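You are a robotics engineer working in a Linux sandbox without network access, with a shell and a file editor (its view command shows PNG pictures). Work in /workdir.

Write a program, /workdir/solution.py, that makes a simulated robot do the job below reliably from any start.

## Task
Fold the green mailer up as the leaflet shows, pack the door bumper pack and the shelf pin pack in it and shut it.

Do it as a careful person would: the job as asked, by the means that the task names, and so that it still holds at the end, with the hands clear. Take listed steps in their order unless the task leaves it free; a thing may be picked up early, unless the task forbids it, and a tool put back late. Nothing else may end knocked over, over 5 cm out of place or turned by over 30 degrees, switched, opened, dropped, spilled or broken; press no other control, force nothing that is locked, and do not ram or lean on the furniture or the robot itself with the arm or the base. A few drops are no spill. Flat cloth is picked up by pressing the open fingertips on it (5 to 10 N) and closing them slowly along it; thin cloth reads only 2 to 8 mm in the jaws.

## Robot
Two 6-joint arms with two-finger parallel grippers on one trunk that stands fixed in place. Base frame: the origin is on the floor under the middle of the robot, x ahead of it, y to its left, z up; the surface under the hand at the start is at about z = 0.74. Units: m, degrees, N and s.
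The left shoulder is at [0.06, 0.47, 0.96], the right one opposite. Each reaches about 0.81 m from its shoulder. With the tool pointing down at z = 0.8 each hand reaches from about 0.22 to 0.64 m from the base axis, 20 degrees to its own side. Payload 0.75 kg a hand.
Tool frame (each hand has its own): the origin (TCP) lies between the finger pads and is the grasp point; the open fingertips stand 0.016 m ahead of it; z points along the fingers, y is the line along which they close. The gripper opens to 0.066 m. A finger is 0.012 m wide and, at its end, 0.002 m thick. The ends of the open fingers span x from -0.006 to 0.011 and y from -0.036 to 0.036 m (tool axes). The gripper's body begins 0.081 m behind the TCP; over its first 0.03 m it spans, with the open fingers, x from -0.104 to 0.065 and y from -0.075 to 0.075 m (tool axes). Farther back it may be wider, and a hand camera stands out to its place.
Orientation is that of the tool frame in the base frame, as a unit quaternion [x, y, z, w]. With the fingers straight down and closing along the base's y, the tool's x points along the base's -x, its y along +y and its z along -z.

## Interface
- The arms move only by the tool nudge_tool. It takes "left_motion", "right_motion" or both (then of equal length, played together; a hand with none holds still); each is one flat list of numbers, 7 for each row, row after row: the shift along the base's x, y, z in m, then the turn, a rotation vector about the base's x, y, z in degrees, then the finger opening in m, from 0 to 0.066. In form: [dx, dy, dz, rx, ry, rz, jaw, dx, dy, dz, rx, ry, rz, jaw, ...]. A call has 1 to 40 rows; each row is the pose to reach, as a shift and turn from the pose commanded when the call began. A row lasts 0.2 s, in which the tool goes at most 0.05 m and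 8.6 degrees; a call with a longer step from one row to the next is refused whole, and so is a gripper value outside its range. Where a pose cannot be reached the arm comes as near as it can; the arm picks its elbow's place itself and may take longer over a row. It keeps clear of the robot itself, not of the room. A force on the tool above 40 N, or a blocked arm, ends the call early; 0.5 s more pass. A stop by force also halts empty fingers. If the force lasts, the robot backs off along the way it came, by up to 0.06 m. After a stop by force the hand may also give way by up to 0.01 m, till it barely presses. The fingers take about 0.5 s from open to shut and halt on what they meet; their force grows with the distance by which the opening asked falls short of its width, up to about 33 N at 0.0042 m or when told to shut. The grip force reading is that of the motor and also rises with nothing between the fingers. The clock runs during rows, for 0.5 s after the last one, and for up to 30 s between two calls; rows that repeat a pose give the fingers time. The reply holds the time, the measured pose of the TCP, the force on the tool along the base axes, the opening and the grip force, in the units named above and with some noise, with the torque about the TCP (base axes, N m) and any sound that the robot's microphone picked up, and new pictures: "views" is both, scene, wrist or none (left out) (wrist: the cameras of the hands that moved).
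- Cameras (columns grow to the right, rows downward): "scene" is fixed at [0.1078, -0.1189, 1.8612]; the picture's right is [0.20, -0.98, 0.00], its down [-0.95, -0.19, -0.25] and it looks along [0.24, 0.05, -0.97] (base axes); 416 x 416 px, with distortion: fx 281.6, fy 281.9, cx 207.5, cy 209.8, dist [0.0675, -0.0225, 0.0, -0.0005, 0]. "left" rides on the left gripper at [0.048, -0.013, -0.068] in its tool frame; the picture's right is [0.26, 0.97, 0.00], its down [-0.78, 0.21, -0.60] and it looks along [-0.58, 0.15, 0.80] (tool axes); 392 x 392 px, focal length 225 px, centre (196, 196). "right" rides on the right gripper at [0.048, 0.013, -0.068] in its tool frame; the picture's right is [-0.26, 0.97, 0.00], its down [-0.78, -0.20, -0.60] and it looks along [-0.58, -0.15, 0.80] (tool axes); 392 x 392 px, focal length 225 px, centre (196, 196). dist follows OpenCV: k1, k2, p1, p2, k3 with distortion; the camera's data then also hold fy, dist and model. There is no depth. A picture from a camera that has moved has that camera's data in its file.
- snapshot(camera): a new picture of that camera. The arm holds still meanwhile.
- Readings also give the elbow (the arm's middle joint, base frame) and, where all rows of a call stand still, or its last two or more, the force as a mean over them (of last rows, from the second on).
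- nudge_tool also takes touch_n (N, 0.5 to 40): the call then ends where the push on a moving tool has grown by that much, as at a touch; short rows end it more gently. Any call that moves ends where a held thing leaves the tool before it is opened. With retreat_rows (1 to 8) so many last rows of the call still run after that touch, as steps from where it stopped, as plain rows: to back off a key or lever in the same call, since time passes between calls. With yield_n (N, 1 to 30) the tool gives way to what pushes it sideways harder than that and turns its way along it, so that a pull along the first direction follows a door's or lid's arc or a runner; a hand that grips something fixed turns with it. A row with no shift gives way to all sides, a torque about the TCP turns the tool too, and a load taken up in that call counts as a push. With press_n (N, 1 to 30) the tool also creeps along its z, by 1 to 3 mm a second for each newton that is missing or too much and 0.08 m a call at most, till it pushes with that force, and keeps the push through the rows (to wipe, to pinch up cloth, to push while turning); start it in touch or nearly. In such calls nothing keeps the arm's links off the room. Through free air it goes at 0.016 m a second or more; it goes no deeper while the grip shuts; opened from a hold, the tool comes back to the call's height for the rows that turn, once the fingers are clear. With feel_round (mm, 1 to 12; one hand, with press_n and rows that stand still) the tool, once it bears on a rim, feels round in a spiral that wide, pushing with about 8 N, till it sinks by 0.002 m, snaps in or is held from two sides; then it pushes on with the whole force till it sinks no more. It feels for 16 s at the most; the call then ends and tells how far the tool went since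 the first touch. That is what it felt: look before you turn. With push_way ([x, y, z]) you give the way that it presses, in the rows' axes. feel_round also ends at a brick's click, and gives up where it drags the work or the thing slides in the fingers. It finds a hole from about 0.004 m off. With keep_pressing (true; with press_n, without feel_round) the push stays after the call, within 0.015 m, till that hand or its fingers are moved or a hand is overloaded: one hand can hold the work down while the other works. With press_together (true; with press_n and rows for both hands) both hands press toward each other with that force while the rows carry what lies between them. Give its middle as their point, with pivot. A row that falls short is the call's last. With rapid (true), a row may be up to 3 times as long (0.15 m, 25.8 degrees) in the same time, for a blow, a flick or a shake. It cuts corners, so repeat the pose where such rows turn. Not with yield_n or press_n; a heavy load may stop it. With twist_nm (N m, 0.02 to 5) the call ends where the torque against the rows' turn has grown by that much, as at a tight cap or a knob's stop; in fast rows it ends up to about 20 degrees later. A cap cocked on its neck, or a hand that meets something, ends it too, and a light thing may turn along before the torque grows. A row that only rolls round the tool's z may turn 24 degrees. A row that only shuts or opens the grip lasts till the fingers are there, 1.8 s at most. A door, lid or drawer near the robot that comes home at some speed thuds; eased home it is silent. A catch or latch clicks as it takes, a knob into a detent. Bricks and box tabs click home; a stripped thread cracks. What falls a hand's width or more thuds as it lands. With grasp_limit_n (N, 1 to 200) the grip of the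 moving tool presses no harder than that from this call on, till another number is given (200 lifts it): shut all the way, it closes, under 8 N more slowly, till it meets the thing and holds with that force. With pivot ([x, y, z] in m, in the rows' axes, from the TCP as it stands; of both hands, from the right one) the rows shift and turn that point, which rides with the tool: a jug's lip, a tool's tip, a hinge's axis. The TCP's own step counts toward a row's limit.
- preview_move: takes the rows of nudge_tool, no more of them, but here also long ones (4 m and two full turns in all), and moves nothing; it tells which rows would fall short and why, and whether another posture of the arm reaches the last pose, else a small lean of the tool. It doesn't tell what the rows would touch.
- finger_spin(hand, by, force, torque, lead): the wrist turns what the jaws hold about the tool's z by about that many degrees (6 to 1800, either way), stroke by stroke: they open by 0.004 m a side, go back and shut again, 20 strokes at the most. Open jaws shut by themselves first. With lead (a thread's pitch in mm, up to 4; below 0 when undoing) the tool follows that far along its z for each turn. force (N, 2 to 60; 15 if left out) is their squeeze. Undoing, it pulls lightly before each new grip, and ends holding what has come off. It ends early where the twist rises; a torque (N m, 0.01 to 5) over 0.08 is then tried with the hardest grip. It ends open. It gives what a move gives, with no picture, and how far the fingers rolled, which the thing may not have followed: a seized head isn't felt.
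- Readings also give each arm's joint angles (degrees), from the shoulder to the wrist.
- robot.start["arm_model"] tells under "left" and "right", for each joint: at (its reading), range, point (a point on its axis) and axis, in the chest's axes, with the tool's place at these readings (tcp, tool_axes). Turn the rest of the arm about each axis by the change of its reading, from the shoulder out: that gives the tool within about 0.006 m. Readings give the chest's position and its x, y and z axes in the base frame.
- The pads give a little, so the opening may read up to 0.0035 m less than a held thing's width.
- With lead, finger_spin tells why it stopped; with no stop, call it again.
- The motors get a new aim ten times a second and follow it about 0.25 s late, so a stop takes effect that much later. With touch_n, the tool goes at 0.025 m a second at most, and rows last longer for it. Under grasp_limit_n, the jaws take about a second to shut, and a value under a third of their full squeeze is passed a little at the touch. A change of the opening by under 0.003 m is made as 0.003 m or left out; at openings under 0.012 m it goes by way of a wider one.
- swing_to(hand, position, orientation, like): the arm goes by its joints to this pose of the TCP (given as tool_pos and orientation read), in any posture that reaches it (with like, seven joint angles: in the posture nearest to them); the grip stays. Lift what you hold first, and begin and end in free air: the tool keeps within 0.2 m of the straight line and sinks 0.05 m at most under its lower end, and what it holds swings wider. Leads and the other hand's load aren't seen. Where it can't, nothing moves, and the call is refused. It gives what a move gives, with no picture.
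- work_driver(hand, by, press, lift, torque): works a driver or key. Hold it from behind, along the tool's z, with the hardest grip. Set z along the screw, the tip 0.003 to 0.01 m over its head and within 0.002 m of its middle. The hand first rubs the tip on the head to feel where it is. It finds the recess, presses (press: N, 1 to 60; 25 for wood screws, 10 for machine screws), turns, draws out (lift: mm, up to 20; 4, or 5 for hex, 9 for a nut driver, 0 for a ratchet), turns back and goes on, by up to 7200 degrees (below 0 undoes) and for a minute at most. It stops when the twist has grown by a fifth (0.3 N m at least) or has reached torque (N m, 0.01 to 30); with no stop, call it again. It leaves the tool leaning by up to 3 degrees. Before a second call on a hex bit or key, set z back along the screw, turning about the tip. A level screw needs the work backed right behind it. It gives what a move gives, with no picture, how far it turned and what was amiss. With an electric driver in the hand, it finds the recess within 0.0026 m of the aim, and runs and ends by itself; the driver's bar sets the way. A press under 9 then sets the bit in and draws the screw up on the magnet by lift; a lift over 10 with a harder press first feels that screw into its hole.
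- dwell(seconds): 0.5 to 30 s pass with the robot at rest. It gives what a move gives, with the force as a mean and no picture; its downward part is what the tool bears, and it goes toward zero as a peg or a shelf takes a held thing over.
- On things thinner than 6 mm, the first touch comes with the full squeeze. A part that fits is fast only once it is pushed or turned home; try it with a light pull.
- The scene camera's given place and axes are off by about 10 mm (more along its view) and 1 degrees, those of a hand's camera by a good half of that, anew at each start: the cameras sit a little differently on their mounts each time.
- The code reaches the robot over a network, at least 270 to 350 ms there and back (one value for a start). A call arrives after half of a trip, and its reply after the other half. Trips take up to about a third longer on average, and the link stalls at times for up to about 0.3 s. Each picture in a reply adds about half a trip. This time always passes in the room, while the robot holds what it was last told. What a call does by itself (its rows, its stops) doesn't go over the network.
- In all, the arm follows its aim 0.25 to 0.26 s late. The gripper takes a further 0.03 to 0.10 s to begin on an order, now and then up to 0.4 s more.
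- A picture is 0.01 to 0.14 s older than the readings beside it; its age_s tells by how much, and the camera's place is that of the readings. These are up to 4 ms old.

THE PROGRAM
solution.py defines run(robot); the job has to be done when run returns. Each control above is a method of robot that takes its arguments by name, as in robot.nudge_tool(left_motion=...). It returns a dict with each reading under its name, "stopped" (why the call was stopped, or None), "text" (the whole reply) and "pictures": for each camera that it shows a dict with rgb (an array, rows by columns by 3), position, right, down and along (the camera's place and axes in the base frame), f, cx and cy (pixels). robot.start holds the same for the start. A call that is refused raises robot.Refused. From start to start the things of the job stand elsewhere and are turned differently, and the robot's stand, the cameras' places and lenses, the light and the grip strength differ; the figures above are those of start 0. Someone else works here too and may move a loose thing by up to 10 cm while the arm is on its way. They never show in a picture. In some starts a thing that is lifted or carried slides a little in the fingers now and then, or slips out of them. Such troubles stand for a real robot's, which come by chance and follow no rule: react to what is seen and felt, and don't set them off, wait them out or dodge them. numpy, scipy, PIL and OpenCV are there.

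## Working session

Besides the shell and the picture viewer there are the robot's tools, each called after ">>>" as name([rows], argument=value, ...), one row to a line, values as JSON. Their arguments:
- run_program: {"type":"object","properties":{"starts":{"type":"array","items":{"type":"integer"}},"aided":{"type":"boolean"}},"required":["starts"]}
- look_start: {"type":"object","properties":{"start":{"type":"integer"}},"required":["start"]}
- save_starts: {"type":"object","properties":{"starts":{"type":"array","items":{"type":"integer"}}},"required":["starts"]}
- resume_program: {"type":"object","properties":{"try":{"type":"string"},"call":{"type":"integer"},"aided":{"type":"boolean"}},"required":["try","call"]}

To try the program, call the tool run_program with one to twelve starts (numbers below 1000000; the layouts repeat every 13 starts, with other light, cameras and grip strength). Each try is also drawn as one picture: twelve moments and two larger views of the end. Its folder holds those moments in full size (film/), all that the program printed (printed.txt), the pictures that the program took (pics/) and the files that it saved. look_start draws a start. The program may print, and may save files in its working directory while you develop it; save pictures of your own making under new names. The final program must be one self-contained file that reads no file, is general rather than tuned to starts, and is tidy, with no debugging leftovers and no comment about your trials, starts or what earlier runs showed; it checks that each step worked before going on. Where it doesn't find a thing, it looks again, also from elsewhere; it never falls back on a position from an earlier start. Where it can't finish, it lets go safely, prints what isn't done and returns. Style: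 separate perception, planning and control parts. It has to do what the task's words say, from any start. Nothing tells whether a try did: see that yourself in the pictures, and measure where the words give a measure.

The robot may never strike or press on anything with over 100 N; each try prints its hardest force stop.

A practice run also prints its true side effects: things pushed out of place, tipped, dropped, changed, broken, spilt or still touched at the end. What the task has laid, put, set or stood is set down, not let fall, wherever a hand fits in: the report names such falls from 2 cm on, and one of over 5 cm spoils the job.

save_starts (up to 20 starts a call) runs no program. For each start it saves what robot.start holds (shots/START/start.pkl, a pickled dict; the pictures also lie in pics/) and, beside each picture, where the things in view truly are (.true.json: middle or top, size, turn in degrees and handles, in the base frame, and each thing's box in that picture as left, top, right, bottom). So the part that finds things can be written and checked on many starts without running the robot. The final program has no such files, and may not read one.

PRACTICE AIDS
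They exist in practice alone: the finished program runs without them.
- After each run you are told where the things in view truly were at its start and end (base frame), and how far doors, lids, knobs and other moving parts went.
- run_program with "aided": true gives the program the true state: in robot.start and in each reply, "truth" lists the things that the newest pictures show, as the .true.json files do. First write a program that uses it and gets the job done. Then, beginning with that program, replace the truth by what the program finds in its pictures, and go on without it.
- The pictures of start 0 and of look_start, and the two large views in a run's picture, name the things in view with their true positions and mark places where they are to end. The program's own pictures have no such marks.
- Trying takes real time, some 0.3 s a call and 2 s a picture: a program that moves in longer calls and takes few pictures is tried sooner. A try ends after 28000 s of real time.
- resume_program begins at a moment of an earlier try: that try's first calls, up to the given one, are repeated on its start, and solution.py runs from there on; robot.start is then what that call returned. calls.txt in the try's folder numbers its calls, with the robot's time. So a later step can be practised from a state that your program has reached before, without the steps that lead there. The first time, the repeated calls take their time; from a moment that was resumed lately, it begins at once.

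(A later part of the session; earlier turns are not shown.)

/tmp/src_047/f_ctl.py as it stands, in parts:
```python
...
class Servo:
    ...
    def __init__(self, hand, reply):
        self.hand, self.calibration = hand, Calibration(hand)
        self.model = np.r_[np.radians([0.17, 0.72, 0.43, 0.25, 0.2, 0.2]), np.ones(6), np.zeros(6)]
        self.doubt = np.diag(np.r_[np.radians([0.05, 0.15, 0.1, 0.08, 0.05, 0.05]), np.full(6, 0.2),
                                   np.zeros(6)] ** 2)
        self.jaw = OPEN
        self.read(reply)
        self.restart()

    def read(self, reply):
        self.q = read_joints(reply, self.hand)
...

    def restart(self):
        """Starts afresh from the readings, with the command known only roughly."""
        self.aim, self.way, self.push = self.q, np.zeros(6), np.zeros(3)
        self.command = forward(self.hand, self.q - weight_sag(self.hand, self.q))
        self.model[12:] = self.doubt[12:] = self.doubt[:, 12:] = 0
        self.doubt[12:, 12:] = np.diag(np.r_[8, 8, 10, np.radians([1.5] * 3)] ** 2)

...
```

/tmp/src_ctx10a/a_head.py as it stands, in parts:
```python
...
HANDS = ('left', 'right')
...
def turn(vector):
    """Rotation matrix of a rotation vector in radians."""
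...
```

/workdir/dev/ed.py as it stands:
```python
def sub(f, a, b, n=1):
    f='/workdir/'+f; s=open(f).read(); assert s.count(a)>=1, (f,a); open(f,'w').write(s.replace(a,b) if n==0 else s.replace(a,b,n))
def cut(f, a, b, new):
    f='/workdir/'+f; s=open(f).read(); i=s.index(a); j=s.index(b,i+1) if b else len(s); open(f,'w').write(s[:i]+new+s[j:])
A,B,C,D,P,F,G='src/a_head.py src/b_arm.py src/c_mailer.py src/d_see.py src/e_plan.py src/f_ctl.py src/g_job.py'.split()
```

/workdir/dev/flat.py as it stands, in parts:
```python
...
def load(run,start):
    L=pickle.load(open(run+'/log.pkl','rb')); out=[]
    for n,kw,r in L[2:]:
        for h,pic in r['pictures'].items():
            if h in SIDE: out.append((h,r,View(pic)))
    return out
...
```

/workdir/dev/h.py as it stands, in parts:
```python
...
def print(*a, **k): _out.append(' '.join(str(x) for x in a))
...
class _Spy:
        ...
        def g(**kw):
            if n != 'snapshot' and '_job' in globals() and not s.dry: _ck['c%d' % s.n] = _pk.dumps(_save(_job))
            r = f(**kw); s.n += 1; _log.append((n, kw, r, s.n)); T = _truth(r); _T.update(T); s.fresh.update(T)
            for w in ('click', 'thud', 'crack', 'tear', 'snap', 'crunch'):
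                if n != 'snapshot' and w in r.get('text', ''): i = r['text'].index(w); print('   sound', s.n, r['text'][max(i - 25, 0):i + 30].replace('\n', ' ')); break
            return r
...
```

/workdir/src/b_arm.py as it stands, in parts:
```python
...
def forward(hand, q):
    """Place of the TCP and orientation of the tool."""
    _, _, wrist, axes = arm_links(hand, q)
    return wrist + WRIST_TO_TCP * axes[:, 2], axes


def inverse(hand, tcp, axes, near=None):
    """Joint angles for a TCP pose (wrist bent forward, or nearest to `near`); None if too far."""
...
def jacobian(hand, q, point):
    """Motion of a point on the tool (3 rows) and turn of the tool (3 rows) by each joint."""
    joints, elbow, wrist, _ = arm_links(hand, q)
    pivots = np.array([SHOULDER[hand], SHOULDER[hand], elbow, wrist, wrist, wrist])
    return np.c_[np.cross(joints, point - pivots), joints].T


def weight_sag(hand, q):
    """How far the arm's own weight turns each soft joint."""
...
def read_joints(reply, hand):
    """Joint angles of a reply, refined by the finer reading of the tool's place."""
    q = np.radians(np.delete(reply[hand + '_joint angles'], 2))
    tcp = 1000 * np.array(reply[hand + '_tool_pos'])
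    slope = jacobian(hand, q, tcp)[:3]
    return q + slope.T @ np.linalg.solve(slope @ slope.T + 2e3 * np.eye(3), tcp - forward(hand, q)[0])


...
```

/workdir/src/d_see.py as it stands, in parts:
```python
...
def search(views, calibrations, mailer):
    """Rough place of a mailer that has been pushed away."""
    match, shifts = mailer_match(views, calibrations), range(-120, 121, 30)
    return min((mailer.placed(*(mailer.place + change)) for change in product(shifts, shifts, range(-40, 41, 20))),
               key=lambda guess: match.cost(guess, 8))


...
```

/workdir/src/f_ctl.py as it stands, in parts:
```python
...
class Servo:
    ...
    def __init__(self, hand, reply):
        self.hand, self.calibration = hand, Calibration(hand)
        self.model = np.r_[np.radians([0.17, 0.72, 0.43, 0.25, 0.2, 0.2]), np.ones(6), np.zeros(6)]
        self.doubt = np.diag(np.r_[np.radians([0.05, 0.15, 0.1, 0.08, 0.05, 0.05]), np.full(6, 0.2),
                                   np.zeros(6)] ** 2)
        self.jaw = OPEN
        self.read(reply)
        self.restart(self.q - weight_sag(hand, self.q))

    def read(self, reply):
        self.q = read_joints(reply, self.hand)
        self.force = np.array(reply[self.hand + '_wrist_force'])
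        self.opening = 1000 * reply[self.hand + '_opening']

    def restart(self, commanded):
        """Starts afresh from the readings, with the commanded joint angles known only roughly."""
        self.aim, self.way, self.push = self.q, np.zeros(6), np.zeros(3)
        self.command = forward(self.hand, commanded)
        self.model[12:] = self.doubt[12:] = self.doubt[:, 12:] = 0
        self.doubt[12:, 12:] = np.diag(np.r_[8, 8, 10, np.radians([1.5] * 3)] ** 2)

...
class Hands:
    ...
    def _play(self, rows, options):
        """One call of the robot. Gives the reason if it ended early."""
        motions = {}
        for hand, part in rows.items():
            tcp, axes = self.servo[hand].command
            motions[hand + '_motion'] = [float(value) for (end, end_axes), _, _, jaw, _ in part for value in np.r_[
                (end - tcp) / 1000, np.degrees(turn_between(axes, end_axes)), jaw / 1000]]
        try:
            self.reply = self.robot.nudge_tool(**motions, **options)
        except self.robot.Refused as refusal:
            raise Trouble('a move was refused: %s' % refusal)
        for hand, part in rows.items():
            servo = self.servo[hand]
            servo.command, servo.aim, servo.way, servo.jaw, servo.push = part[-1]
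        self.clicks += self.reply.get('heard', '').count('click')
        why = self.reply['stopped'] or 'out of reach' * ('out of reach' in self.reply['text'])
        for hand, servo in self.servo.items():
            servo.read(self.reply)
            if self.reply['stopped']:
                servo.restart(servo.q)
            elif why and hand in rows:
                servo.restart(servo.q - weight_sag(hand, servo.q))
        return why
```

```bash
cd /workdir && cat > /tmp/k1.py <<'E'
import pickle,glob,sys,re,numpy as np
for d in sorted(glob.glob('/workdir/runs/%s*'%sys.argv[1])):
    L=pickle.load(open(d+'/log.pkl','rb')); out=open(d+'/out.txt').read().splitlines(); by={n:r for k,kw,r,n in L if k!='snapshot'}
    full=max(r.get(h+'_grip_force',0) for r in by.values() for h in ('left',)),max(r.get('right_grip_force',0) for r in by.values())
    s=''
    for l in out:
        m=re.match(r'(\d+) (shut|rock)',l)
        if m:
            n=int(m[1]); r=by[max(k for k in by if k<=n)]; h='right' if not re.search(r'lt=[5-9]\d',l) else 'left'
            t=re.search(h[0]+r't=([\d.]+)',l); z=re.search(r'miss \[(.*?)\]',l)[1].split()[2]
            s+=('\n   '+h[0] if m[2]=='shut' else '')+' %s/%s(g%.0f)'%(t and t[1],z,r[h+'_grip_force'])
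        if 'sound' in l: s+=' C'*l.count('click')
    print(d[-7:],'max grip',full,s)
    for k,kw,r,n in L:
        if r.get('stopped'): print('     stop',n,r['stopped'][:110])
E
python3 /tmp/k1.py 060
```

```text
start39 max grip (34.0, 32.8) 
   r 62.9/1.1(g33) 74.0/-2.2(g21) C C 81.3/-5.7(g20)
   l 63.1/1.5(g33) C C 80.7/-1.6(g20)
start40 max grip (33.5, 32.7) 
   r 64.2/0.4(g33) C C 80.5/-3.7(g20)
   l 63.3/1.(g31) C C 81.1/-1.4(g20)
     stop 474 stopped in row 20 (left hand): the held thing left the tool; the commanded pose is now the measured one
start41 max grip (27.8, 27.3) 
   r 63.1/-0.3(g25) 80.0/-2.6(g27) C C 80.4/-1.3(g27)
   l 68.4/1.3(g27) 78.0/-1.3(g27) C C 82.1/-1.(g27)
     stop 80 stopped in row 30 (left hand): the force on the tool passed its limit at 40 N (the readings are from after the
     stop 438 stopped in row 20 (left hand): the held thing left the tool; the commanded pose is now the measured one
     stop 439 stopped in row 9 (left hand): the held thing left the tool; the commanded pose is now the measured one
start42 max grip (27.5, 27.0) 
   r 68.1/1.(g27) C C 81.0/-1.6(g27)
   l 68.4/2.1(g27) C C 80.1/-1.3(g27)
start43 max grip (22.7, 21.9) 
   r 69.2/-0.1(g22) C C
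   l 69.3/2.(g22) C C
     stop 466 stopped in row 25 (left hand): the held thing left the tool; the commanded pose is now the measured one
start44 max grip (24.6, 23.2) 
   r 63.4/-0.5(g20) 70.1/-4.1(g21) 73.0/-6.5(g21) 78.1/-4.5(g21) C C
   r 78.0/0.6(g22) 78.0/-2.(g22) 78.0/-2.8(g22) 78.2/-2.7(g23) 78.2/-2.4(g22)
   r 75.2/0.2(g20) 75.3/-2.9(g21) 75.4/-4.9(g22)
   r 73.8/0.(g22) 74.0/-2.(g23) 74.3/-3.1(g23) 74.7/-1.8(g23) 75.0/-2.4(g23)
   l 69.1/1.8(g24) C C 80.1/-1.4(g24)
     stop 533 stopped in row 20 (left hand): the held thing left the tool; the commanded pose is now the measured one
     stop 534 stopped in row 8 (left hand): the held thing left the tool; the commanded pose is now the measured one
     stop 535 stopped in row 3 (left hand): the held thing left the tool; the commanded pose is now the measured one
start45 max grip (25.6, 25.5) 
   r 68.5/1.(g25) C C 81.0/-2.6(g26)
   l 68.7/1.9(g24) C C
start51 max grip (22.4, 22.2) 
   r 63.2/-0.3(g22) 68.9/-7.2(g22) 69.3/-10.2(g22)
   r 60/-0.4(g21) 63.9/-8.1(g22) 65.5/-9.1(g21)
   r 59/-1.(g21) 63.1/-7.7(g22) 64.7/-9.9(g22)
   r 59/-1.7(g22) 62.9/-8.1(g22) 63.3/-7.7(g22)
```

```bash
cd /workdir && cat dev/tr.py | head -20; python3 dev/tr.py 060_start51 right 283 301; echo; python3 dev/tr.py 060_start44 right 276 288;  echo; python3 dev/tr.py 060_start43 left 464 472
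```

```text
# tr.py RUN hand from to : true tip and force after each call, in the mailer frame
import sys
exec(open('/workdir/dev/chk.py').read())
run=glob.glob('/workdir/runs/%s*'%sys.argv[1])[0]; L=pickle.load(open(run+'/log.pkl','rb')); K=pickle.load(open(run+'/looks.pkl','rb')); CK=pickle.load(open(run+'/ck.pkl','rb'))
a,b=int(sys.argv[3]),int(sys.argv[4]); k=min(K,key=lambda k:abs(k['n']-a)); m=Mailer(*k.get('true',k['m'])); M=np.array([m.right,m.back,Z])
for n,kw,r,i in L:
    if a<=i<=b and n!='snapshot':
        o=[i,n[:5],len(next(iter(kw.values())))//7 if n=='nudge_tool' else '']
        for h in ([sys.argv[2]] if sys.argv[2] in HANDS else HANDS):
            c=Calibration(h,k['cal'][h]); t,R=c.tip(read_joints(r,h)); o+=[h[0],M@(t-m.at()),'F',M@r[h+'_wrist_force'],'op %.1f'%(1e3*r[h+'_opening'])]
            if 'c%d'%i in CK: S=pickle.loads(CK['c%d'%i])['S'][h]; o+=['aim',M@(c.tip(S['aim'])[0]-m.at())]
        print(' '.join(' '.join(map(str,o)).split()))
283 nudge 40 r [83.9 0.5 38.5] F [ 3.1 -1.9 2.6] op 46.2 aim [83.6 0.6 39.1]
284 nudge 9 r [90.8 2.4 22.9] F [ 6.3 -3.1 4.5] op 30.8
287 nudge 14 r [90.2 2.3 21.9] F [ 4.9 -2.6 2. ] op 30.8 aim [89.4 -0.1 20.1]
288 nudge 15 r [89.8 2.3 21.8] F [ 4.1 -1.7 2.5] op 30.5 aim [89.4 -0.1 20.1]
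289 nudge 5 r [89.7 2.3 21.8] F [ 3.4 -1.5 3.1] op 30.5 aim [89.4 -0.1 20.1]
290 nudge 5 r [89.7 2.1 21.7] F [ 3.6 -1.6 3.1] op 30.5 aim [89.4 -0.1 20.1]
291 nudge 13 r [89.6 2.1 21.5] F [ 3.1 -1.4 3.1] op 30.5 aim [89.4 -0.1 20.1]
292 nudge 16 r [98.3 -0. 22.3] F [-5.8 4. -2.5] op 8.4
295 nudge 12 r [98.4 -0.2 21.1] F [-5.3 2.5 23.3] op 8.4 aim [98.5 -0.1 22.5]
296 nudge 10 r [99.6 -2.3 13.9] F [-6.6 4.1 21.2] op 9.0
298 nudge 11 r [100.7 -3.9 3.7] F [-6. 4.2 24.8] op 8.7
300 nudge 14 r [100.1 -0.6 12.5] F [-4.6 2.4 -2.3] op 65.5 aim [98.5 -0.1 13.9]
301 nudge 9 r [ 99.7 0.5 113. ] F [ 0.4 -0.3 -2.4] op 65.5 aim [ 99.7 0.5 113. ]

276 nudge 13 r [90.5 5.3 22.6] F [ 3. -0.1 3.8] op 30.2 aim [90.3 4.2 20.1]
277 nudge 16 r [99.4 2.7 23.1] F [-7.2 2.8 -2.4] op 8.4
280 nudge 12 r [99.7 2.3 21.5] F [ 2.3 -1.8 26.6] op 8.4 aim [99.4 4.3 23.6]
281 nudge 10 r [99.3 2.5 17.4] F [-4.7 3.1 27.4] op 9.0
283 nudge 10 r [100.2 1.9 10.9] F [-3.5 3.6 23. ] op 9.0
285 nudge 11 r [99.4 1.7 6.4] F [-4.7 3.2 24.7] op 9.0
287 nudge 14 r [99.1 3.7 11.4] F [-0.4 0.4 0.9] op 66.1 aim [99.4 4.3 10.9]
288 nudge 9 r [ 99.8 4. 110.4] F [-3. 0.7 -1.8] op 66.1 aim [ 99.8 4. 110.4]

464 nudge 35 l [-60.8 34.9 173.2] F [0.8 1.4 1.9] op 65.9
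466 nudge 27 l [-59.4 -33.7 99.3] F [-1.4 0. 2.1] op 37.3 aim [-59.4 -33.7 99.3]
467 nudge 4 l [-56.4 -34.1 92.7] F [-0.6 -0.2 3.1] op 35.6
469 nudge 8 l [-58.9 -45.4 83.3] F [1.4 1. 2.3] op 65.1 aim [-58.6 -49.4 79.8]
470 nudge 14 l [-58.1 -55.2 69.1] F [-0.2 0.7 4.1] op 64.8 aim [-58.5 -57.1 63.5]
471 dwell l [-58.1 -55.4 68.4] F [1.9 0.6 4.5] op 65.1
```

```bash
cd /workdir && cat > /tmp/k2.py <<'E'
import pickle,glob,sys,re,numpy as np
for d in sum((sorted(glob.glob('/workdir/runs/%s*'%a)) for a in sys.argv[1:]),[]):
    out=open(d+'/out.txt').read().splitlines(); s=''; st=0
    for l in out:
        if l.startswith('== step'): st=int(l.split()[2])
        if st not in (7,8): continue
        h='r' if st==7 else 'l'; g=lambda k:(re.search(r' %s%s=([-\d.]+)'%(h,k),l) or [0,'?'])[1]
        if re.match(r'\d+ over',l): s+='\n    %s over o%s t%s i%s fe%s be%s %s back%s:'%(h,g('o'),g('t'),g('i'),g('fe'),g('be'),re.sub(' +',' ',l.split('|')[1]),(re.search(r'back=(\d+)',l) or [0,'?'])[1])
        if re.match(r'\d+ (shut|rock|seat|push)',l): s+=' '+g('t')
        if 'sound' in l: s+=' C'*l.count('click')
    print(d[-11:],s)
E
python3 /tmp/k2.py 060 054 | cut -c1-150
```

```text
060_start39 
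    r over o90.4 t96.5 i58 fe92 be90  miss [0.1 2.4 4.5] F [ 5.7 -2.2 3.6] op 30.0 back86: 62.9 74.0 C C 81.3
    l over o89.3 t98.2 i57 fe90 be90  miss [-1.9 3.1 2.4] F [-4.4 -3.1 5.3] op 30.7 back91: 63.1 C C 80.7
060_start40 
    r over o90.4 t97.9 i57 fe94 be90  miss [-0.2 2. 3.7] F [ 4. -2.5 3.3] op 30.5 back86: 64.2 C C 80.5
    l over o89.1 t98.0 i58 fe90 be90  miss [-1. 2.5 3.2] F [-3.7 -3.2 5. ] op 29.6 back91: 63.3 C C 81.1
060_start41 
    r over o90.4 t79.9 i76.3 fe92 be93  miss [0.9 3.2 2.5] F [ 6.3 -2.7 3.7] op 30.4 back84: 63.1 80.0 C C 80.4
    l over o90.4 t98.9 i55 fe90 be90  miss [-2.8 3.3 3.9] F [-3.8 -2.2 5.1] op 29.0 back91: 68.4 78.0 C C 82.1
060_start42 
    r over o90.3 t94.0 i60.7 fe92 be92  miss [1. 1.7 3.9] F [ 4.8 -1.9 4. ] op 29.6 back86: 68.1 C C 81.0
    l over o89.4 t98.2 i57 fe90 be90  miss [-0.9 2.7 2. ] F [-3.9 -2.2 3. ] op 31.2 back91: 68.4 C C 80.1
060_start43 
    r over o89.3 t98.1 i56 fe90 be90  miss [0.3 2.8 3.2] F [ 5.8 -3. 5.2] op 30.8 back86: 69.2 C C
    l over o89.7 t98.5 i56 fe90 be90  miss [-1.1 2. 3.1] F [-3.2 -2.2 3.8] op 30.5 back91: 69.3 C C
060_start44 
    r over o89.2 t77.6 i79.0 fe93 be90  miss [0.9 1.5 3.5] F [ 6.4 -2.5 4.3] op 30.2 back83: 63.4 70.1 73.0 78.1 C C
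    r over o89.7 t79.1 i100.2 fe90 be90  miss [-0.9 0.2 -0.6] F [ 4.2 -2.2 1.1] op 29.9 back91: 78.0 78.0 78.0 78.2 78.2
    r over o89.7 t77.0 i102.1 fe90 be90  miss [-0.1 0.6 1. ] F [0.6 0.1 1. ] op 29.9 back91: 75.2 75.3 75.4
    r over o89.8 t74.6 i104.6 fe90 be90  miss [-0. 0.3 1.6] F [-0.8 0.8 1.7] op 29.9 back91: 73.8 74.0 74.3 74.7 75.0
    l over o89.0 t97.9 i56 fe90 be90  miss [-0.2 2.7 3.2] F [-3.1 -1.9 4.2] op 31.9 back91: 69.1 C C 80.1
060_start45 
    r over o90.4 t94.1 i60.9 fe93 be92  miss [0.1 0.5 4.3] F [ 4.2 -2.7 3. ] op 30.4 back86: 68.5 C C 81.0
    l over o89.4 t98.1 i58 fe90 be90  miss [-0.1 1.2 2.5] F [-3.1 -1.4 3.3] op 29.6 back91: 68.7 C C
060_start51 
    r over o90.2 t74.1 i81.2 fe92 be92  miss [1.4 2.5 2.8] F [ 6.3 -3.1 4.5] op 30.8 back83: 63.2 68.9 69.3
    r over o91.2 t22 i93.0 fe119 be123  miss [-9.1 1.9 31.6] F [ 21.8 -13. 30. ] op 46.8 back91: 60 63.9 65.5
    r over o91.1 t14 i104.2 fe115 be110  miss [-8.6 2. 29.6] F [ 19.6 -12.1 27.5] op 45.9 back87: 59 63.1 64.7
    r over o91.1 t11 i108.8 fe113 be107  miss [-8.8 2.1 28.9] F [ 16.8 -10.1 25.9] op 45.1 back86: 59 62.9 63.3
054_start21 
    r over o90.1 t98.8 i54 fe92 be90  miss [0.9 3.3 4.7] F [ 5.7 -2. 5. ] op 30.7 back86: 64.8 C C
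    l over o89.7 t98.5 i56 fe90 be90  miss [1.1 1.1 2.8] F [-2. -1.7 2.3] op 30.5 back91: 63.3 C C
054_start22 
    r over o90.1 t98.9 i55 fe90 be90  miss [-0. 1.4 3.8] F [ 5.5 -2.7 3.1] op 30.1 back86: 65.9 C C
    l over o90.4 t99.3 i56 fe90 be90  miss [1.7 1.3 2.6] F [-3. -1.7 3.5] op 29.8 back91: 63.0 C C
054_start23 
    r over o89.9 t93.7 i62.2 fe92 be91  miss [-0. 1. 3.] F [ 4.6 -2.6 2.6] op 29.8 back85: 66.3 C C
    l over o89.1 t97.9 i58 fe90 be90  miss [-1.6 2. 3. ] F [-3.9 -2.9 3.3] op 29.6 back91: 63.3 C C
054_start24 
    r over o89.9 t97.8 i57 fe90 be90  miss [0.1 1. 2.8] F [ 3.6 -1.6 2. ] op 30.0 back86: 69.2 C C
    l over o90.2 t99.1 i57 fe90 be90  miss [-0.2 3.2 2.8] F [-3.3 -2.7 4.3] op 30.0 back91: 68.1 C C
054_start27 
    r over o89.6 t70.6 i86.3 fe92 be91  miss [1.6 3.5 2.4] F [ 6.7 -3.5 2.2] op 29.9 back83: 60.6
    r over o88.8 t57 i101.2 fe? be89  miss [2.4 2.4 1.1] F [ 6.1 -3. 1.6] op 29.6 back83: 60.1
    r over o91.0 t13 i107.2 fe? be111  miss [-9.8 1.3 29.7] F [ 17. -10.8 28.5] op 46.0 back89: 58
    r over o91.1 t13 i104.1 fe115 be116  miss [-10.3 2.4 30.8] F [ 20.7 -12.6 29.7] op 46.8 back90: 58
054_start33 
    r over o90.5 t92.3 i60.7 fe93 be91  miss [1.7 3.9 5.2] F [ 6.2 -2.1 5. ] op 31.6 back85: 69.4 C C
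    l over o90.4 t99.1 i55 fe90 be90  miss [-1.4 2.1 2.5] F [-4.3 -2.4 5.1] op 31.6 back91: 67.4 C C
```

```bash
cd /workdir && cat src/b_arm.py | sed -n 1,102p; python3 - <<'E'
import pickle
L=pickle.load(open('/workdir/runs/060_start43/log.pkl','rb'))
for k,kw,r,n in L:
    if n==466: print(r['text'])
E
python3 dev/o.py 060_start51 4 4 w=200
```

```text
SHOULDER = {'left': np.array([60.0, 470.0, 960.0]), 'right': np.array([60.0, -470.0, 960.0])}
UPPER_ARM, FOREARM, WRIST_TO_TCP, TCP_TO_TIP = np.array([60.0, 0.0, 300.0]), 300.0, 199.4, 16.0
JOINT_LOW = np.radians([-170, -100, 6, -165, 8, -170])
JOINT_HIGH = np.radians([170, 67, 172, 165, 120, 170])
OPEN = 66.0
GRIPPER = np.array([corner for box in (((-30, 12), (-76, 76), (-81, -105)), ((30, 62), (-26, 26), (-70, -95)),
                                       ((-104, -30), (-21, 21), (-95, -140)))
                    for corner in product(*(np.linspace(*span, 5) for span in box))])
SHELF_FRONT, SHELF_TOP = 160.0, 830.0


def arm_links(hand, q):
    """Joint axes, elbow, wrist and tool orientation at these joint angles."""
    side = SIDE[hand]
    axes = turn(side * q[0] * Z) @ turn(q[1] * Y)
    pitch = axes[:, 1]
    elbow = SHOULDER[hand] + axes @ UPPER_ARM
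    axes = axes @ turn(q[2] * Y)
    forearm = axes[:, 2]
    axes = axes @ turn(side * q[3] * Z) @ turn(q[4] * Y)
    joints = np.array([side * Z, pitch, pitch, side * forearm, axes[:, 1], side * axes[:, 2]])
    return joints, elbow, elbow + FOREARM * forearm, axes @ turn(side * q[5] * Z)


def forward(hand, q):
    """Place of the TCP and orientation of the tool."""
    _, _, wrist, axes = arm_links(hand, q)
    return wrist + WRIST_TO_TCP * axes[:, 2], axes


def inverse(hand, tcp, axes, near=None):
    """Joint angles for a TCP pose (wrist bent forward, or nearest to `near`); None if too far."""
    side = SIDE[hand]
    wrist = tcp - WRIST_TO_TCP * axes[:, 2] - SHOULDER[hand]
    upper, crank = np.linalg.norm(UPPER_ARM), np.arctan2(UPPER_ARM[0], UPPER_ARM[2])
    cosine = (wrist @ wrist - upper ** 2 - FOREARM ** 2) / (2 * upper * FOREARM)
    if abs(cosine) >= 1:
        return None
    waist, bend = np.arctan2(wrist[1], wrist[0]), np.arccos(cosine)
    lift = (np.arctan2(np.hypot(*wrist[:2]), wrist[2]) - crank
            - np.arctan2(FOREARM * np.sin(bend), upper + FOREARM * cosine))
    rest = (turn(waist * Z) @ turn((lift + bend + crank) * Y)).T @ axes
    choices = [np.array([side * waist, lift, bend + crank,
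                         side * np.arctan2(way * rest[1, 2], way * rest[0, 2]),
                         way * np.arccos(np.clip(rest[2, 2], -1, 1)),
                         side * np.arctan2(way * rest[2, 1], -way * rest[2, 0])]) for way in (1, -1)]
    return choices[0] if near is None else min(choices, key=lambda q: np.abs(q - near).sum())


def shelf_gap(hand, q):
    """How far the gripper's body stays from the robot's own shelf, which overhangs the table."""
    tcp, axes = forward(hand, q)
    x, _, z = (tcp + GRIPPER @ axes.T).T
    return np.hypot(np.maximum(x - SHELF_FRONT, 0), np.maximum(z - SHELF_TOP, 0)).min()


def jacobian(hand, q, point):
    """Motion of a point on the tool (3 rows) and turn of the tool (3 rows) by each joint."""
    joints, elbow, wrist, _ = arm_links(hand, q)
    pivots = np.array([SHOULDER[hand], SHOULDER[hand], elbow, wrist, wrist, wrist])
    return np.c_[np.cross(joints, point - pivots), joints].T


def weight_sag(hand, q):
    """How far the arm's own weight turns each soft joint."""
    joints, elbow, wrist, axes = arm_links(hand, q)
    upper, fore, along, across = (-np.cross(joints, lever)[:, 2] for lever in (
        (elbow - SHOULDER[hand]) / 1000, (wrist - elbow) / 1000, axes[:, 2], axes[:, 0]))
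    return np.radians([0, 3.9 * upper[1] + fore[1] + 0.42 * along[1], 1.7 * fore[2] + 0.03 * along[2],
                       0.48 * along[3], 0.53 * along[4], -0.28 * across[5]])


def read_joints(reply, hand):
    """Joint angles of a reply, refined by the finer reading of the tool's place."""
    q = np.radians(np.delete(reply[hand + '_joint angles'], 2))
    tcp = 1000 * np.array(reply[hand + '_tool_pos'])
    slope = jacobian(hand, q, tcp)[:3]
    return q + slope.T @ np.linalg.solve(slope @ slope.T + 2e3 * np.eye(3), tcp - forward(hand, q)[0])


class Calibration:
    """How one arm and its camera truly stand, against what the readings say."""

    def __init__(self, hand, values=None):
        self.hand = hand
        self.values = np.zeros(15) if values is None else values
        self.joints, self.base = np.radians(self.values[:6]), self.values[6:9]
        self.mount, self.tilt = self.values[9:12], np.radians(self.values[12:])

    def tip(self, q):
        """True place of the point between the fingertips, and true tool orientation."""
        tcp, axes = forward(self.hand, q + self.joints)
        return tcp + self.base + TCP_TO_TIP * axes[:, 2], axes

    def joints_for(self, tip, axes):
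        """Joint readings at which the fingertips truly stand so; None if out of reach."""
        q = inverse(self.hand, tip - TCP_TO_TIP * axes[:, 2] - self.base, axes)
        if q is None or (q - self.joints < JOINT_LOW).any() or (q - self.joints > JOINT_HIGH).any():
            return None
        return q - self.joints


time: 1444.9
left_tool_pos: [0.3152, 0.0636, 0.8501]
left_orientation: [0.66, 0.713, 0.01, 0.236]
left_wrist_force: [-0.1, 1.4, 2.1]
left_ft_torque: [-0.07, -0.03, 0.0]
left_opening: 0.0373
left_grip_force: 2.8
left_joint angles: [61.9, 20.9, 0.0, 108.8, -22.1, 26.4, -5.9]
left_elbow: [0.137, 0.3269, 1.219]
right_tool_pos: [0.3855, -0.1611, 0.9203]
right_orientation: [-0.061, 0.875, 0.462, -0.128]
right_wrist_force: [0.8, 0.4, -0.4]
right_ft_torque: [0.04, -0.01, -0.01]
right_opening: 0.0656
right_grip_force: 0.0
right_joint angles: [21.5, 23.3, 0.0, 104.6, 64.2, 69.2, -21.0]
right_elbow: [0.221, -0.4071, 1.2119]
left joints allow a turn about the tool's z of: [170.0, -180.0]
chest position: [0.0001, 0.0001, 0.9601]
chest axes: [[1.0, 0.0, 0.0], [0.0, 1.0, 0.0], [0.0, 0.0, 1.0]]
stopped in row 25 (left hand): the held thing left the tool; the commanded pose is now the measured one
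# 060_start51
== 4 c110
120 S2 @333 35 -89.6 front=89 lfe=-21 rfe=-21 | mf0.03 e0.3 -0.0 -0.1
128 S1 @334 37 -90.1 lw=-3 | mf0.01 e0.5 2.3 -0.6
134 S1 @333 36 -89.7 lw=28 | mf0.01 e-0.1 0.5 -0.1
153 held @338 32 -86.6 lid=-56 lfe=-21 lbe=-28 lw=-2 rfe=-21 rbe=-28 | miss [ 3.3 -0.1 3.5] F [ 2 0.1 12.8] op 2.2
160 S2 @338 32 -86.7 back=80 lid=-33 lbe=-13 lw=8 rbe=-13 | mf0.02 e0.2 -0.1 -0.1
1839, in run < 1249, in <lambda> < 1592, in side < 1265, in achieve <run_path>.Trouble: it did not work in 4 tries
```

```bash
cd /workdir && cat > /tmp/k3.py <<'E'
exec(open('/workdir/dev/chk.py').read())
np.set_printoptions(precision=2,suppress=True,linewidth=200)
for run in ('060_start39','060_start42','060_start45','060_start51'):
  L=pickle.load(open('/workdir/runs/%s/log.pkl'%run,'rb')); CK=pickle.load(open('/workdir/runs/%s/ck.pkl'%run,'rb'))
  for h in HANDS:
    D=[];S=[];T=[]
    St={n:pickle.loads(CK['c%d'%n])['S'][h] for k,kw,r,n in L if 'c%d'%n in CK and n>30}
    off=np.median([s['model'][12:] for s in St.values()],0)
    last=None
    for k,kw,r,n in L:
        if k=='snapshot' or n not in St: continue
        s=St[n]; q=read_joints(r,h); p,R=s['command']; qc=inverse(h,p+off[:3],R@turn(off[3:]),q)
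        tcp,_=forward(h,q); J=jacobian(h,q,tcp); tau=J[:3].T@np.array(r[h+'_wrist_force'])/1000+J[3:].T@np.array(r[h+'_ft_torque'])
        D.append(np.degrees(q-qc)); S.append(np.degrees(weight_sag(h,q))); T.append(tau)
    D,S,T=map(np.array,(D,S,T)); o=[]
    for j in range(6):
        A=np.c_[T[:,j],S[:,j],np.ones(len(D))]; c=np.linalg.lstsq(A,D[:,j],rcond=None)[0]; o.append('%.2f %.2f %+.2f (%.2f/%.2f)'%(*c,np.std(D[:,j]-A@c),np.std(D[:,j])))
    print(run[-2:],h[0],' | '.join(o))
E
python3 /tmp/k3.py
```

```text
39 l 0.65 0.00 -0.03 (0.25/0.43) | 0.21 -0.15 +0.83 (0.44/1.03) | 0.23 1.39 -0.10 (0.27/0.62) | 0.84 0.76 -0.06 (0.29/0.53) | 0.29 0.27 -0.00 (0.28/0.34) | 4.33 1.12 +0.01 (0.38/0.44)
39 r 0.57 0.00 +0.04 (0.27/0.43) | 0.21 -0.12 +1.09 (0.49/1.45) | 0.21 1.88 -0.25 (0.33/0.80) | 1.01 0.83 -0.00 (0.27/0.43) | 0.26 0.00 -0.08 (0.29/0.36) | 1.54 -1.02 +0.08 (0.31/0.32)
42 l 0.62 0.00 -0.03 (0.24/0.44) | 0.21 -0.08 +0.79 (0.42/1.07) | 0.21 0.96 -0.06 (0.27/0.58) | 0.70 0.76 -0.03 (0.28/0.51) | 0.28 0.60 +0.11 (0.25/0.31) | 3.27 0.79 -0.01 (0.32/0.38)
42 r 0.50 0.00 -0.01 (0.24/0.36) | 0.21 -0.06 +0.98 (0.49/1.46) | 0.21 1.24 -0.02 (0.26/0.79) | 0.68 1.22 +0.03 (0.29/0.37) | 0.27 -0.09 -0.03 (0.27/0.35) | 1.96 0.13 +0.01 (0.30/0.31)
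45 l 0.57 0.00 -0.00 (0.24/0.37) | 0.21 0.02 +0.72 (0.43/1.10) | 0.21 0.80 +0.09 (0.25/0.59) | 0.75 0.83 -0.02 (0.24/0.50) | 0.32 0.49 +0.02 (0.26/0.34) | 3.50 0.63 +0.02 (0.31/0.37)
45 r 0.48 0.00 +0.02 (0.24/0.34) | 0.21 -0.01 +0.95 (0.49/1.41) | 0.21 1.69 -0.19 (0.25/0.74) | 0.80 1.09 +0.04 (0.25/0.35) | 0.29 -0.33 -0.07 (0.23/0.33) | 0.62 0.35 -0.03 (0.29/0.30)
51 l 0.71 0.00 -0.01 (0.23/0.50) | 0.21 -0.29 +1.02 (0.44/1.15) | 0.22 0.99 +0.02 (0.26/0.66) | 0.74 1.44 +0.07 (0.23/0.49) | 0.37 0.36 +0.02 (0.24/0.34) | 4.44 0.58 +0.02 (0.30/0.40)
51 r 0.59 0.00 -0.01 (0.27/0.42) | 0.22 -0.43 +1.42 (0.52/1.32) | 0.19 0.36 +0.35 (0.29/0.64) | 0.92 1.14 -0.04 (0.23/0.35) | 0.29 0.11 -0.00 (0.29/0.37) | 2.12 0.35 +0.06 (0.26/0.27)
```

```bash
cd /workdir && cat > /tmp/k4.py <<'E'
exec(open('/workdir/dev/chk.py').read())
np.set_printoptions(precision=1,suppress=True,linewidth=200)
GIVE=np.radians([0.58,0.225,0.19,0.68,0.42,3.0])/1000
for d in sorted(glob.glob('/workdir/runs/060*')+glob.glob('/workdir/runs/054*')+glob.glob('/workdir/runs/053*')):
  L=pickle.load(open(d+'/log.pkl','rb')); CK=pickle.load(open(d+'/ck.pkl','rb')); stops=[n for k,kw,r,n in L if r.get('stopped')]
  for k,kw,r,n in L:
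    if n in stops and not any(n<m<n+25 for m in stops):
      o=[]
      for h in HANDS:
        q=read_joints(r,h); tcp,_=forward(h,q); J=jacobian(h,q,tcp); F=np.array(r[h+'_wrist_force'])
        est=forward(h,q-weight_sag(h,q)-GIVE*(F@J[:3]))[0]-tcp; est2=forward(h,q-weight_sag(h,q))[0]-tcp
        later=[m for m in range(n+18,n+60) if 'c%d'%m in CK][:1] or [max(int(c[1:]) for c in CK if str(c)[0]=='c')]
        o+=[h[0],'learnt',pickle.loads(CK['c%d'%later[0]])['S'][h]['model'][12:15],'est',est,est2[2].round(1)]
      print(d[-11:],n,r['stopped'][11:40],' '.join(' '.join(map(str,o)).split()))
E
python3 /tmp/k4.py
```

```text
053_start21 412 row 6 (left hand): the force  l learnt [ 0.4 -3.1 7.8] est [-0.5 -1.9 4.8] 11.9 r learnt [-0.3 0.9 6.5] est [-2.1 1.7 10.2] 11.7
053_start21 559 row 4 (left hand): the force  l learnt [ 1.6 -1.8 12.9] est [ 2.9 -0.7 14.2] 18.5 r learnt [0.1 1.4 8.3] est [-1.5 0.9 8.2] 11.2
053_start22 559 row 8 (left hand): the held t l learnt [ 2. -3.4 9.2] est [ 0.2 -2.8 7.6] 12.0 r learnt [2.5 2.1 7.3] est [2.9 0.7 9.2] 9.4
053_start22 598 row 8 (left hand): the held t l learnt [ 2. -3.7 9.3] est [ 2.5 -2.2 9. ] 11.9 r learnt [1.9 2. 7.2] est [0.5 2.8 8.6] 9.2
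053_start22 637 row 8 (left hand): the held t l learnt [ 1.2 -3.6 9.5] est [ 2.1 -1.8 8. ] 12.0 r learnt [2.3 1.4 6.6] est [1.7 1.6 8.9] 9.1
053_start28 466 row 7 (right hand): the held  l learnt [ 0.4 -1.4 5.8] est [ 0.8 -2.2 7.4] 7.0 r learnt [3.3 4.6 9.3] est [ 2.4 5.8 12.3] 13.5
054_start21 472 row 8 (left hand): the held t l learnt [ 2.8 -3.2 9.3] est [ 4.3 -3. 9.9] 11.5 r learnt [1.9 1.7 6.2] est [2.7 1.7 9.4] 9.1
054_start22 523 row 8 (left hand): the held t l learnt [ 2.1 -2.8 9.6] est [ 1.8 -3.5 9. ] 11.8 r learnt [2.3 1.7 6.5] est [-0. 2.6 8.2] 9.4
054_start24 90 row 30 (left hand): the force l learnt [ 6.1 -3.2 8.4] est [ 5.3 -4.5 13.9] 13.6 r learnt [ 2.5 5.1 14.4] est [ 1.3 -0.1 6.7] 20.0
054_start27 335 row 3 (right hand): the force l learnt [ 1.6 -1.4 6.5] est [ 2.2 -4.3 10.6] 9.4 r learnt [ 3.9 5.2 10.6] est [ 3.6 4.8 12.3] 15.3
060_start40 474 row 20 (left hand): the held  l learnt [ 2.3 -2.4 9.4] est [ 3.5 -3.1 10.7] 12.1 r learnt [2.7 1.8 6.8] est [2.1 1.1 8.1] 9.0
060_start41 80 row 30 (left hand): the force l learnt [ 3.7 -3.9 7.2] est [ 4.3 -3.1 10.7] 13.2 r learnt [ 2.8 4.4 14.9] est [2.9 2.7 9.6] 19.5
060_start41 439 row 9 (left hand): the held t l learnt [ 1.9 -3.7 9.2] est [ 3.2 -1. 7.5] 11.6 r learnt [2.3 1.2 7.2] est [ 3.4 1.2 10. ] 9.4
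060_start43 466 row 25 (left hand): the held  l learnt [ 1.8 -3.4 9. ] est [ 0.6 -5. 9.5] 11.3 r learnt [2.5 1.2 5.8] est [1.3 1.8 9.7] 9.6
060_start44 535 row 3 (left hand): the held t l learnt [ 1.4 -3.6 8.2] est [ 1. -1.9 6.7] 11.2 r learnt [2.7 0.9 6.6] est [ 2. 2. 10.2] 9.3
```

```bash
cd /workdir && python3 - <<'E'
exec(open('/workdir/dev/ed.py').read())
sub(F,'''        self.restart(self.q - weight_sag(hand, self.q))

''','''        self.restart()

''')
sub(F,'''    def restart(self, commanded):
        """Starts afresh from the readings, with the commanded joint angles known only roughly."""
        self.aim, self.way, self.push = self.q, np.zeros(6), np.zeros(3)
        self.command = forward(self.hand, commanded)''','''    def restart(self):
        """Starts afresh from the readings: the arm hangs under its command, by a height known only roughly."""
        self.aim, self.way, self.push = self.q, np.zeros(6), np.zeros(3)
        self.command = forward(self.hand, self.q - 0.75 * weight_sag(self.hand, self.q))''')
sub(F,'''            if self.reply['stopped']:
                servo.restart(servo.q)
            elif why and hand in rows:
                servo.restart(servo.q - weight_sag(hand, servo.q))''','''            if self.reply['stopped'] or why and hand in rows:
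                servo.restart()''')
E
cat dev/pics.py | head -30; python3 dev/pics.py 060_start41 448 449 s=392; python3 - <<'E'
import pickle,numpy as np,cv2
ims=[]
for run,ns in (('060_start41',(448,449)),('060_start45',(450,451))):
    L=pickle.load(open('/workdir/runs/%s/log.pkl'%run,'rb'))
    ims.append(np.hstack([next(iter(r['pictures'].values()))['rgb'] for k,kw,r,n in L if n in ns and k=='snapshot']))
cv2.imwrite('/workdir/v/m.png',np.vstack(ims)[...,::-1])
E
```

```text
# pics.py RUN n[:cam] ... [s=scale] [c=cols] [z=half width of the crop round the fingertips]
import sys
exec(open('/workdir/dev/chk.py').read())
run=glob.glob('/workdir/runs/%s*'%sys.argv[1])[0]; L=pickle.load(open(run+'/log.pkl','rb')); o=dict(a.split('=') for a in sys.argv[2:] if '=' in a); ims=[]
for a in sys.argv[2:]:
    if '=' in a: continue
    for n,kw,r,i in L:
        if i==int(a):
            for h,p in r['pictures'].items():
                im=p['rgb'][...,::-1]; im=im if h=='scene' else im[::-1,::-1]; z=int(o.get('z',0))
                if h=='scene': im=im[110:290,110:290] if 'full' not in o else im
                elif z: im=im[196-z:196+z,196-z:196+z]
                im=cv2.resize(im,(392,392),interpolation=cv2.INTER_CUBIC); cv2.putText(im,'%d %s'%(i,h),(3,14),0,.5,(0,0,255),1); ims.append(im)
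sheet(ims,int(o.get('c',min(4,len(ims)))),float(o.get('s',.8)))Traceback (most recent call last):
  File "/workdir/dev/pics.py", line 14, in <module>
    sheet(ims,int(o.get('c',min(4,len(ims)))),float(o.get('s',.8)))
    ~~~~~^^^^^^^^^^^^^^^^^^^^^^^^^^^^^^^^^^^^^^^^^^^^^^^^^^^^^^^^^^
  File "<string>", line 80, in sheet
cv2.error: OpenCV(4.12.0) /io/opencv/modules/core/src/alloc.cpp:73: error: (-4:Insufficient memory) Failed to allocate 141675749376 bytes in function 'OutOfMemoryError'
```

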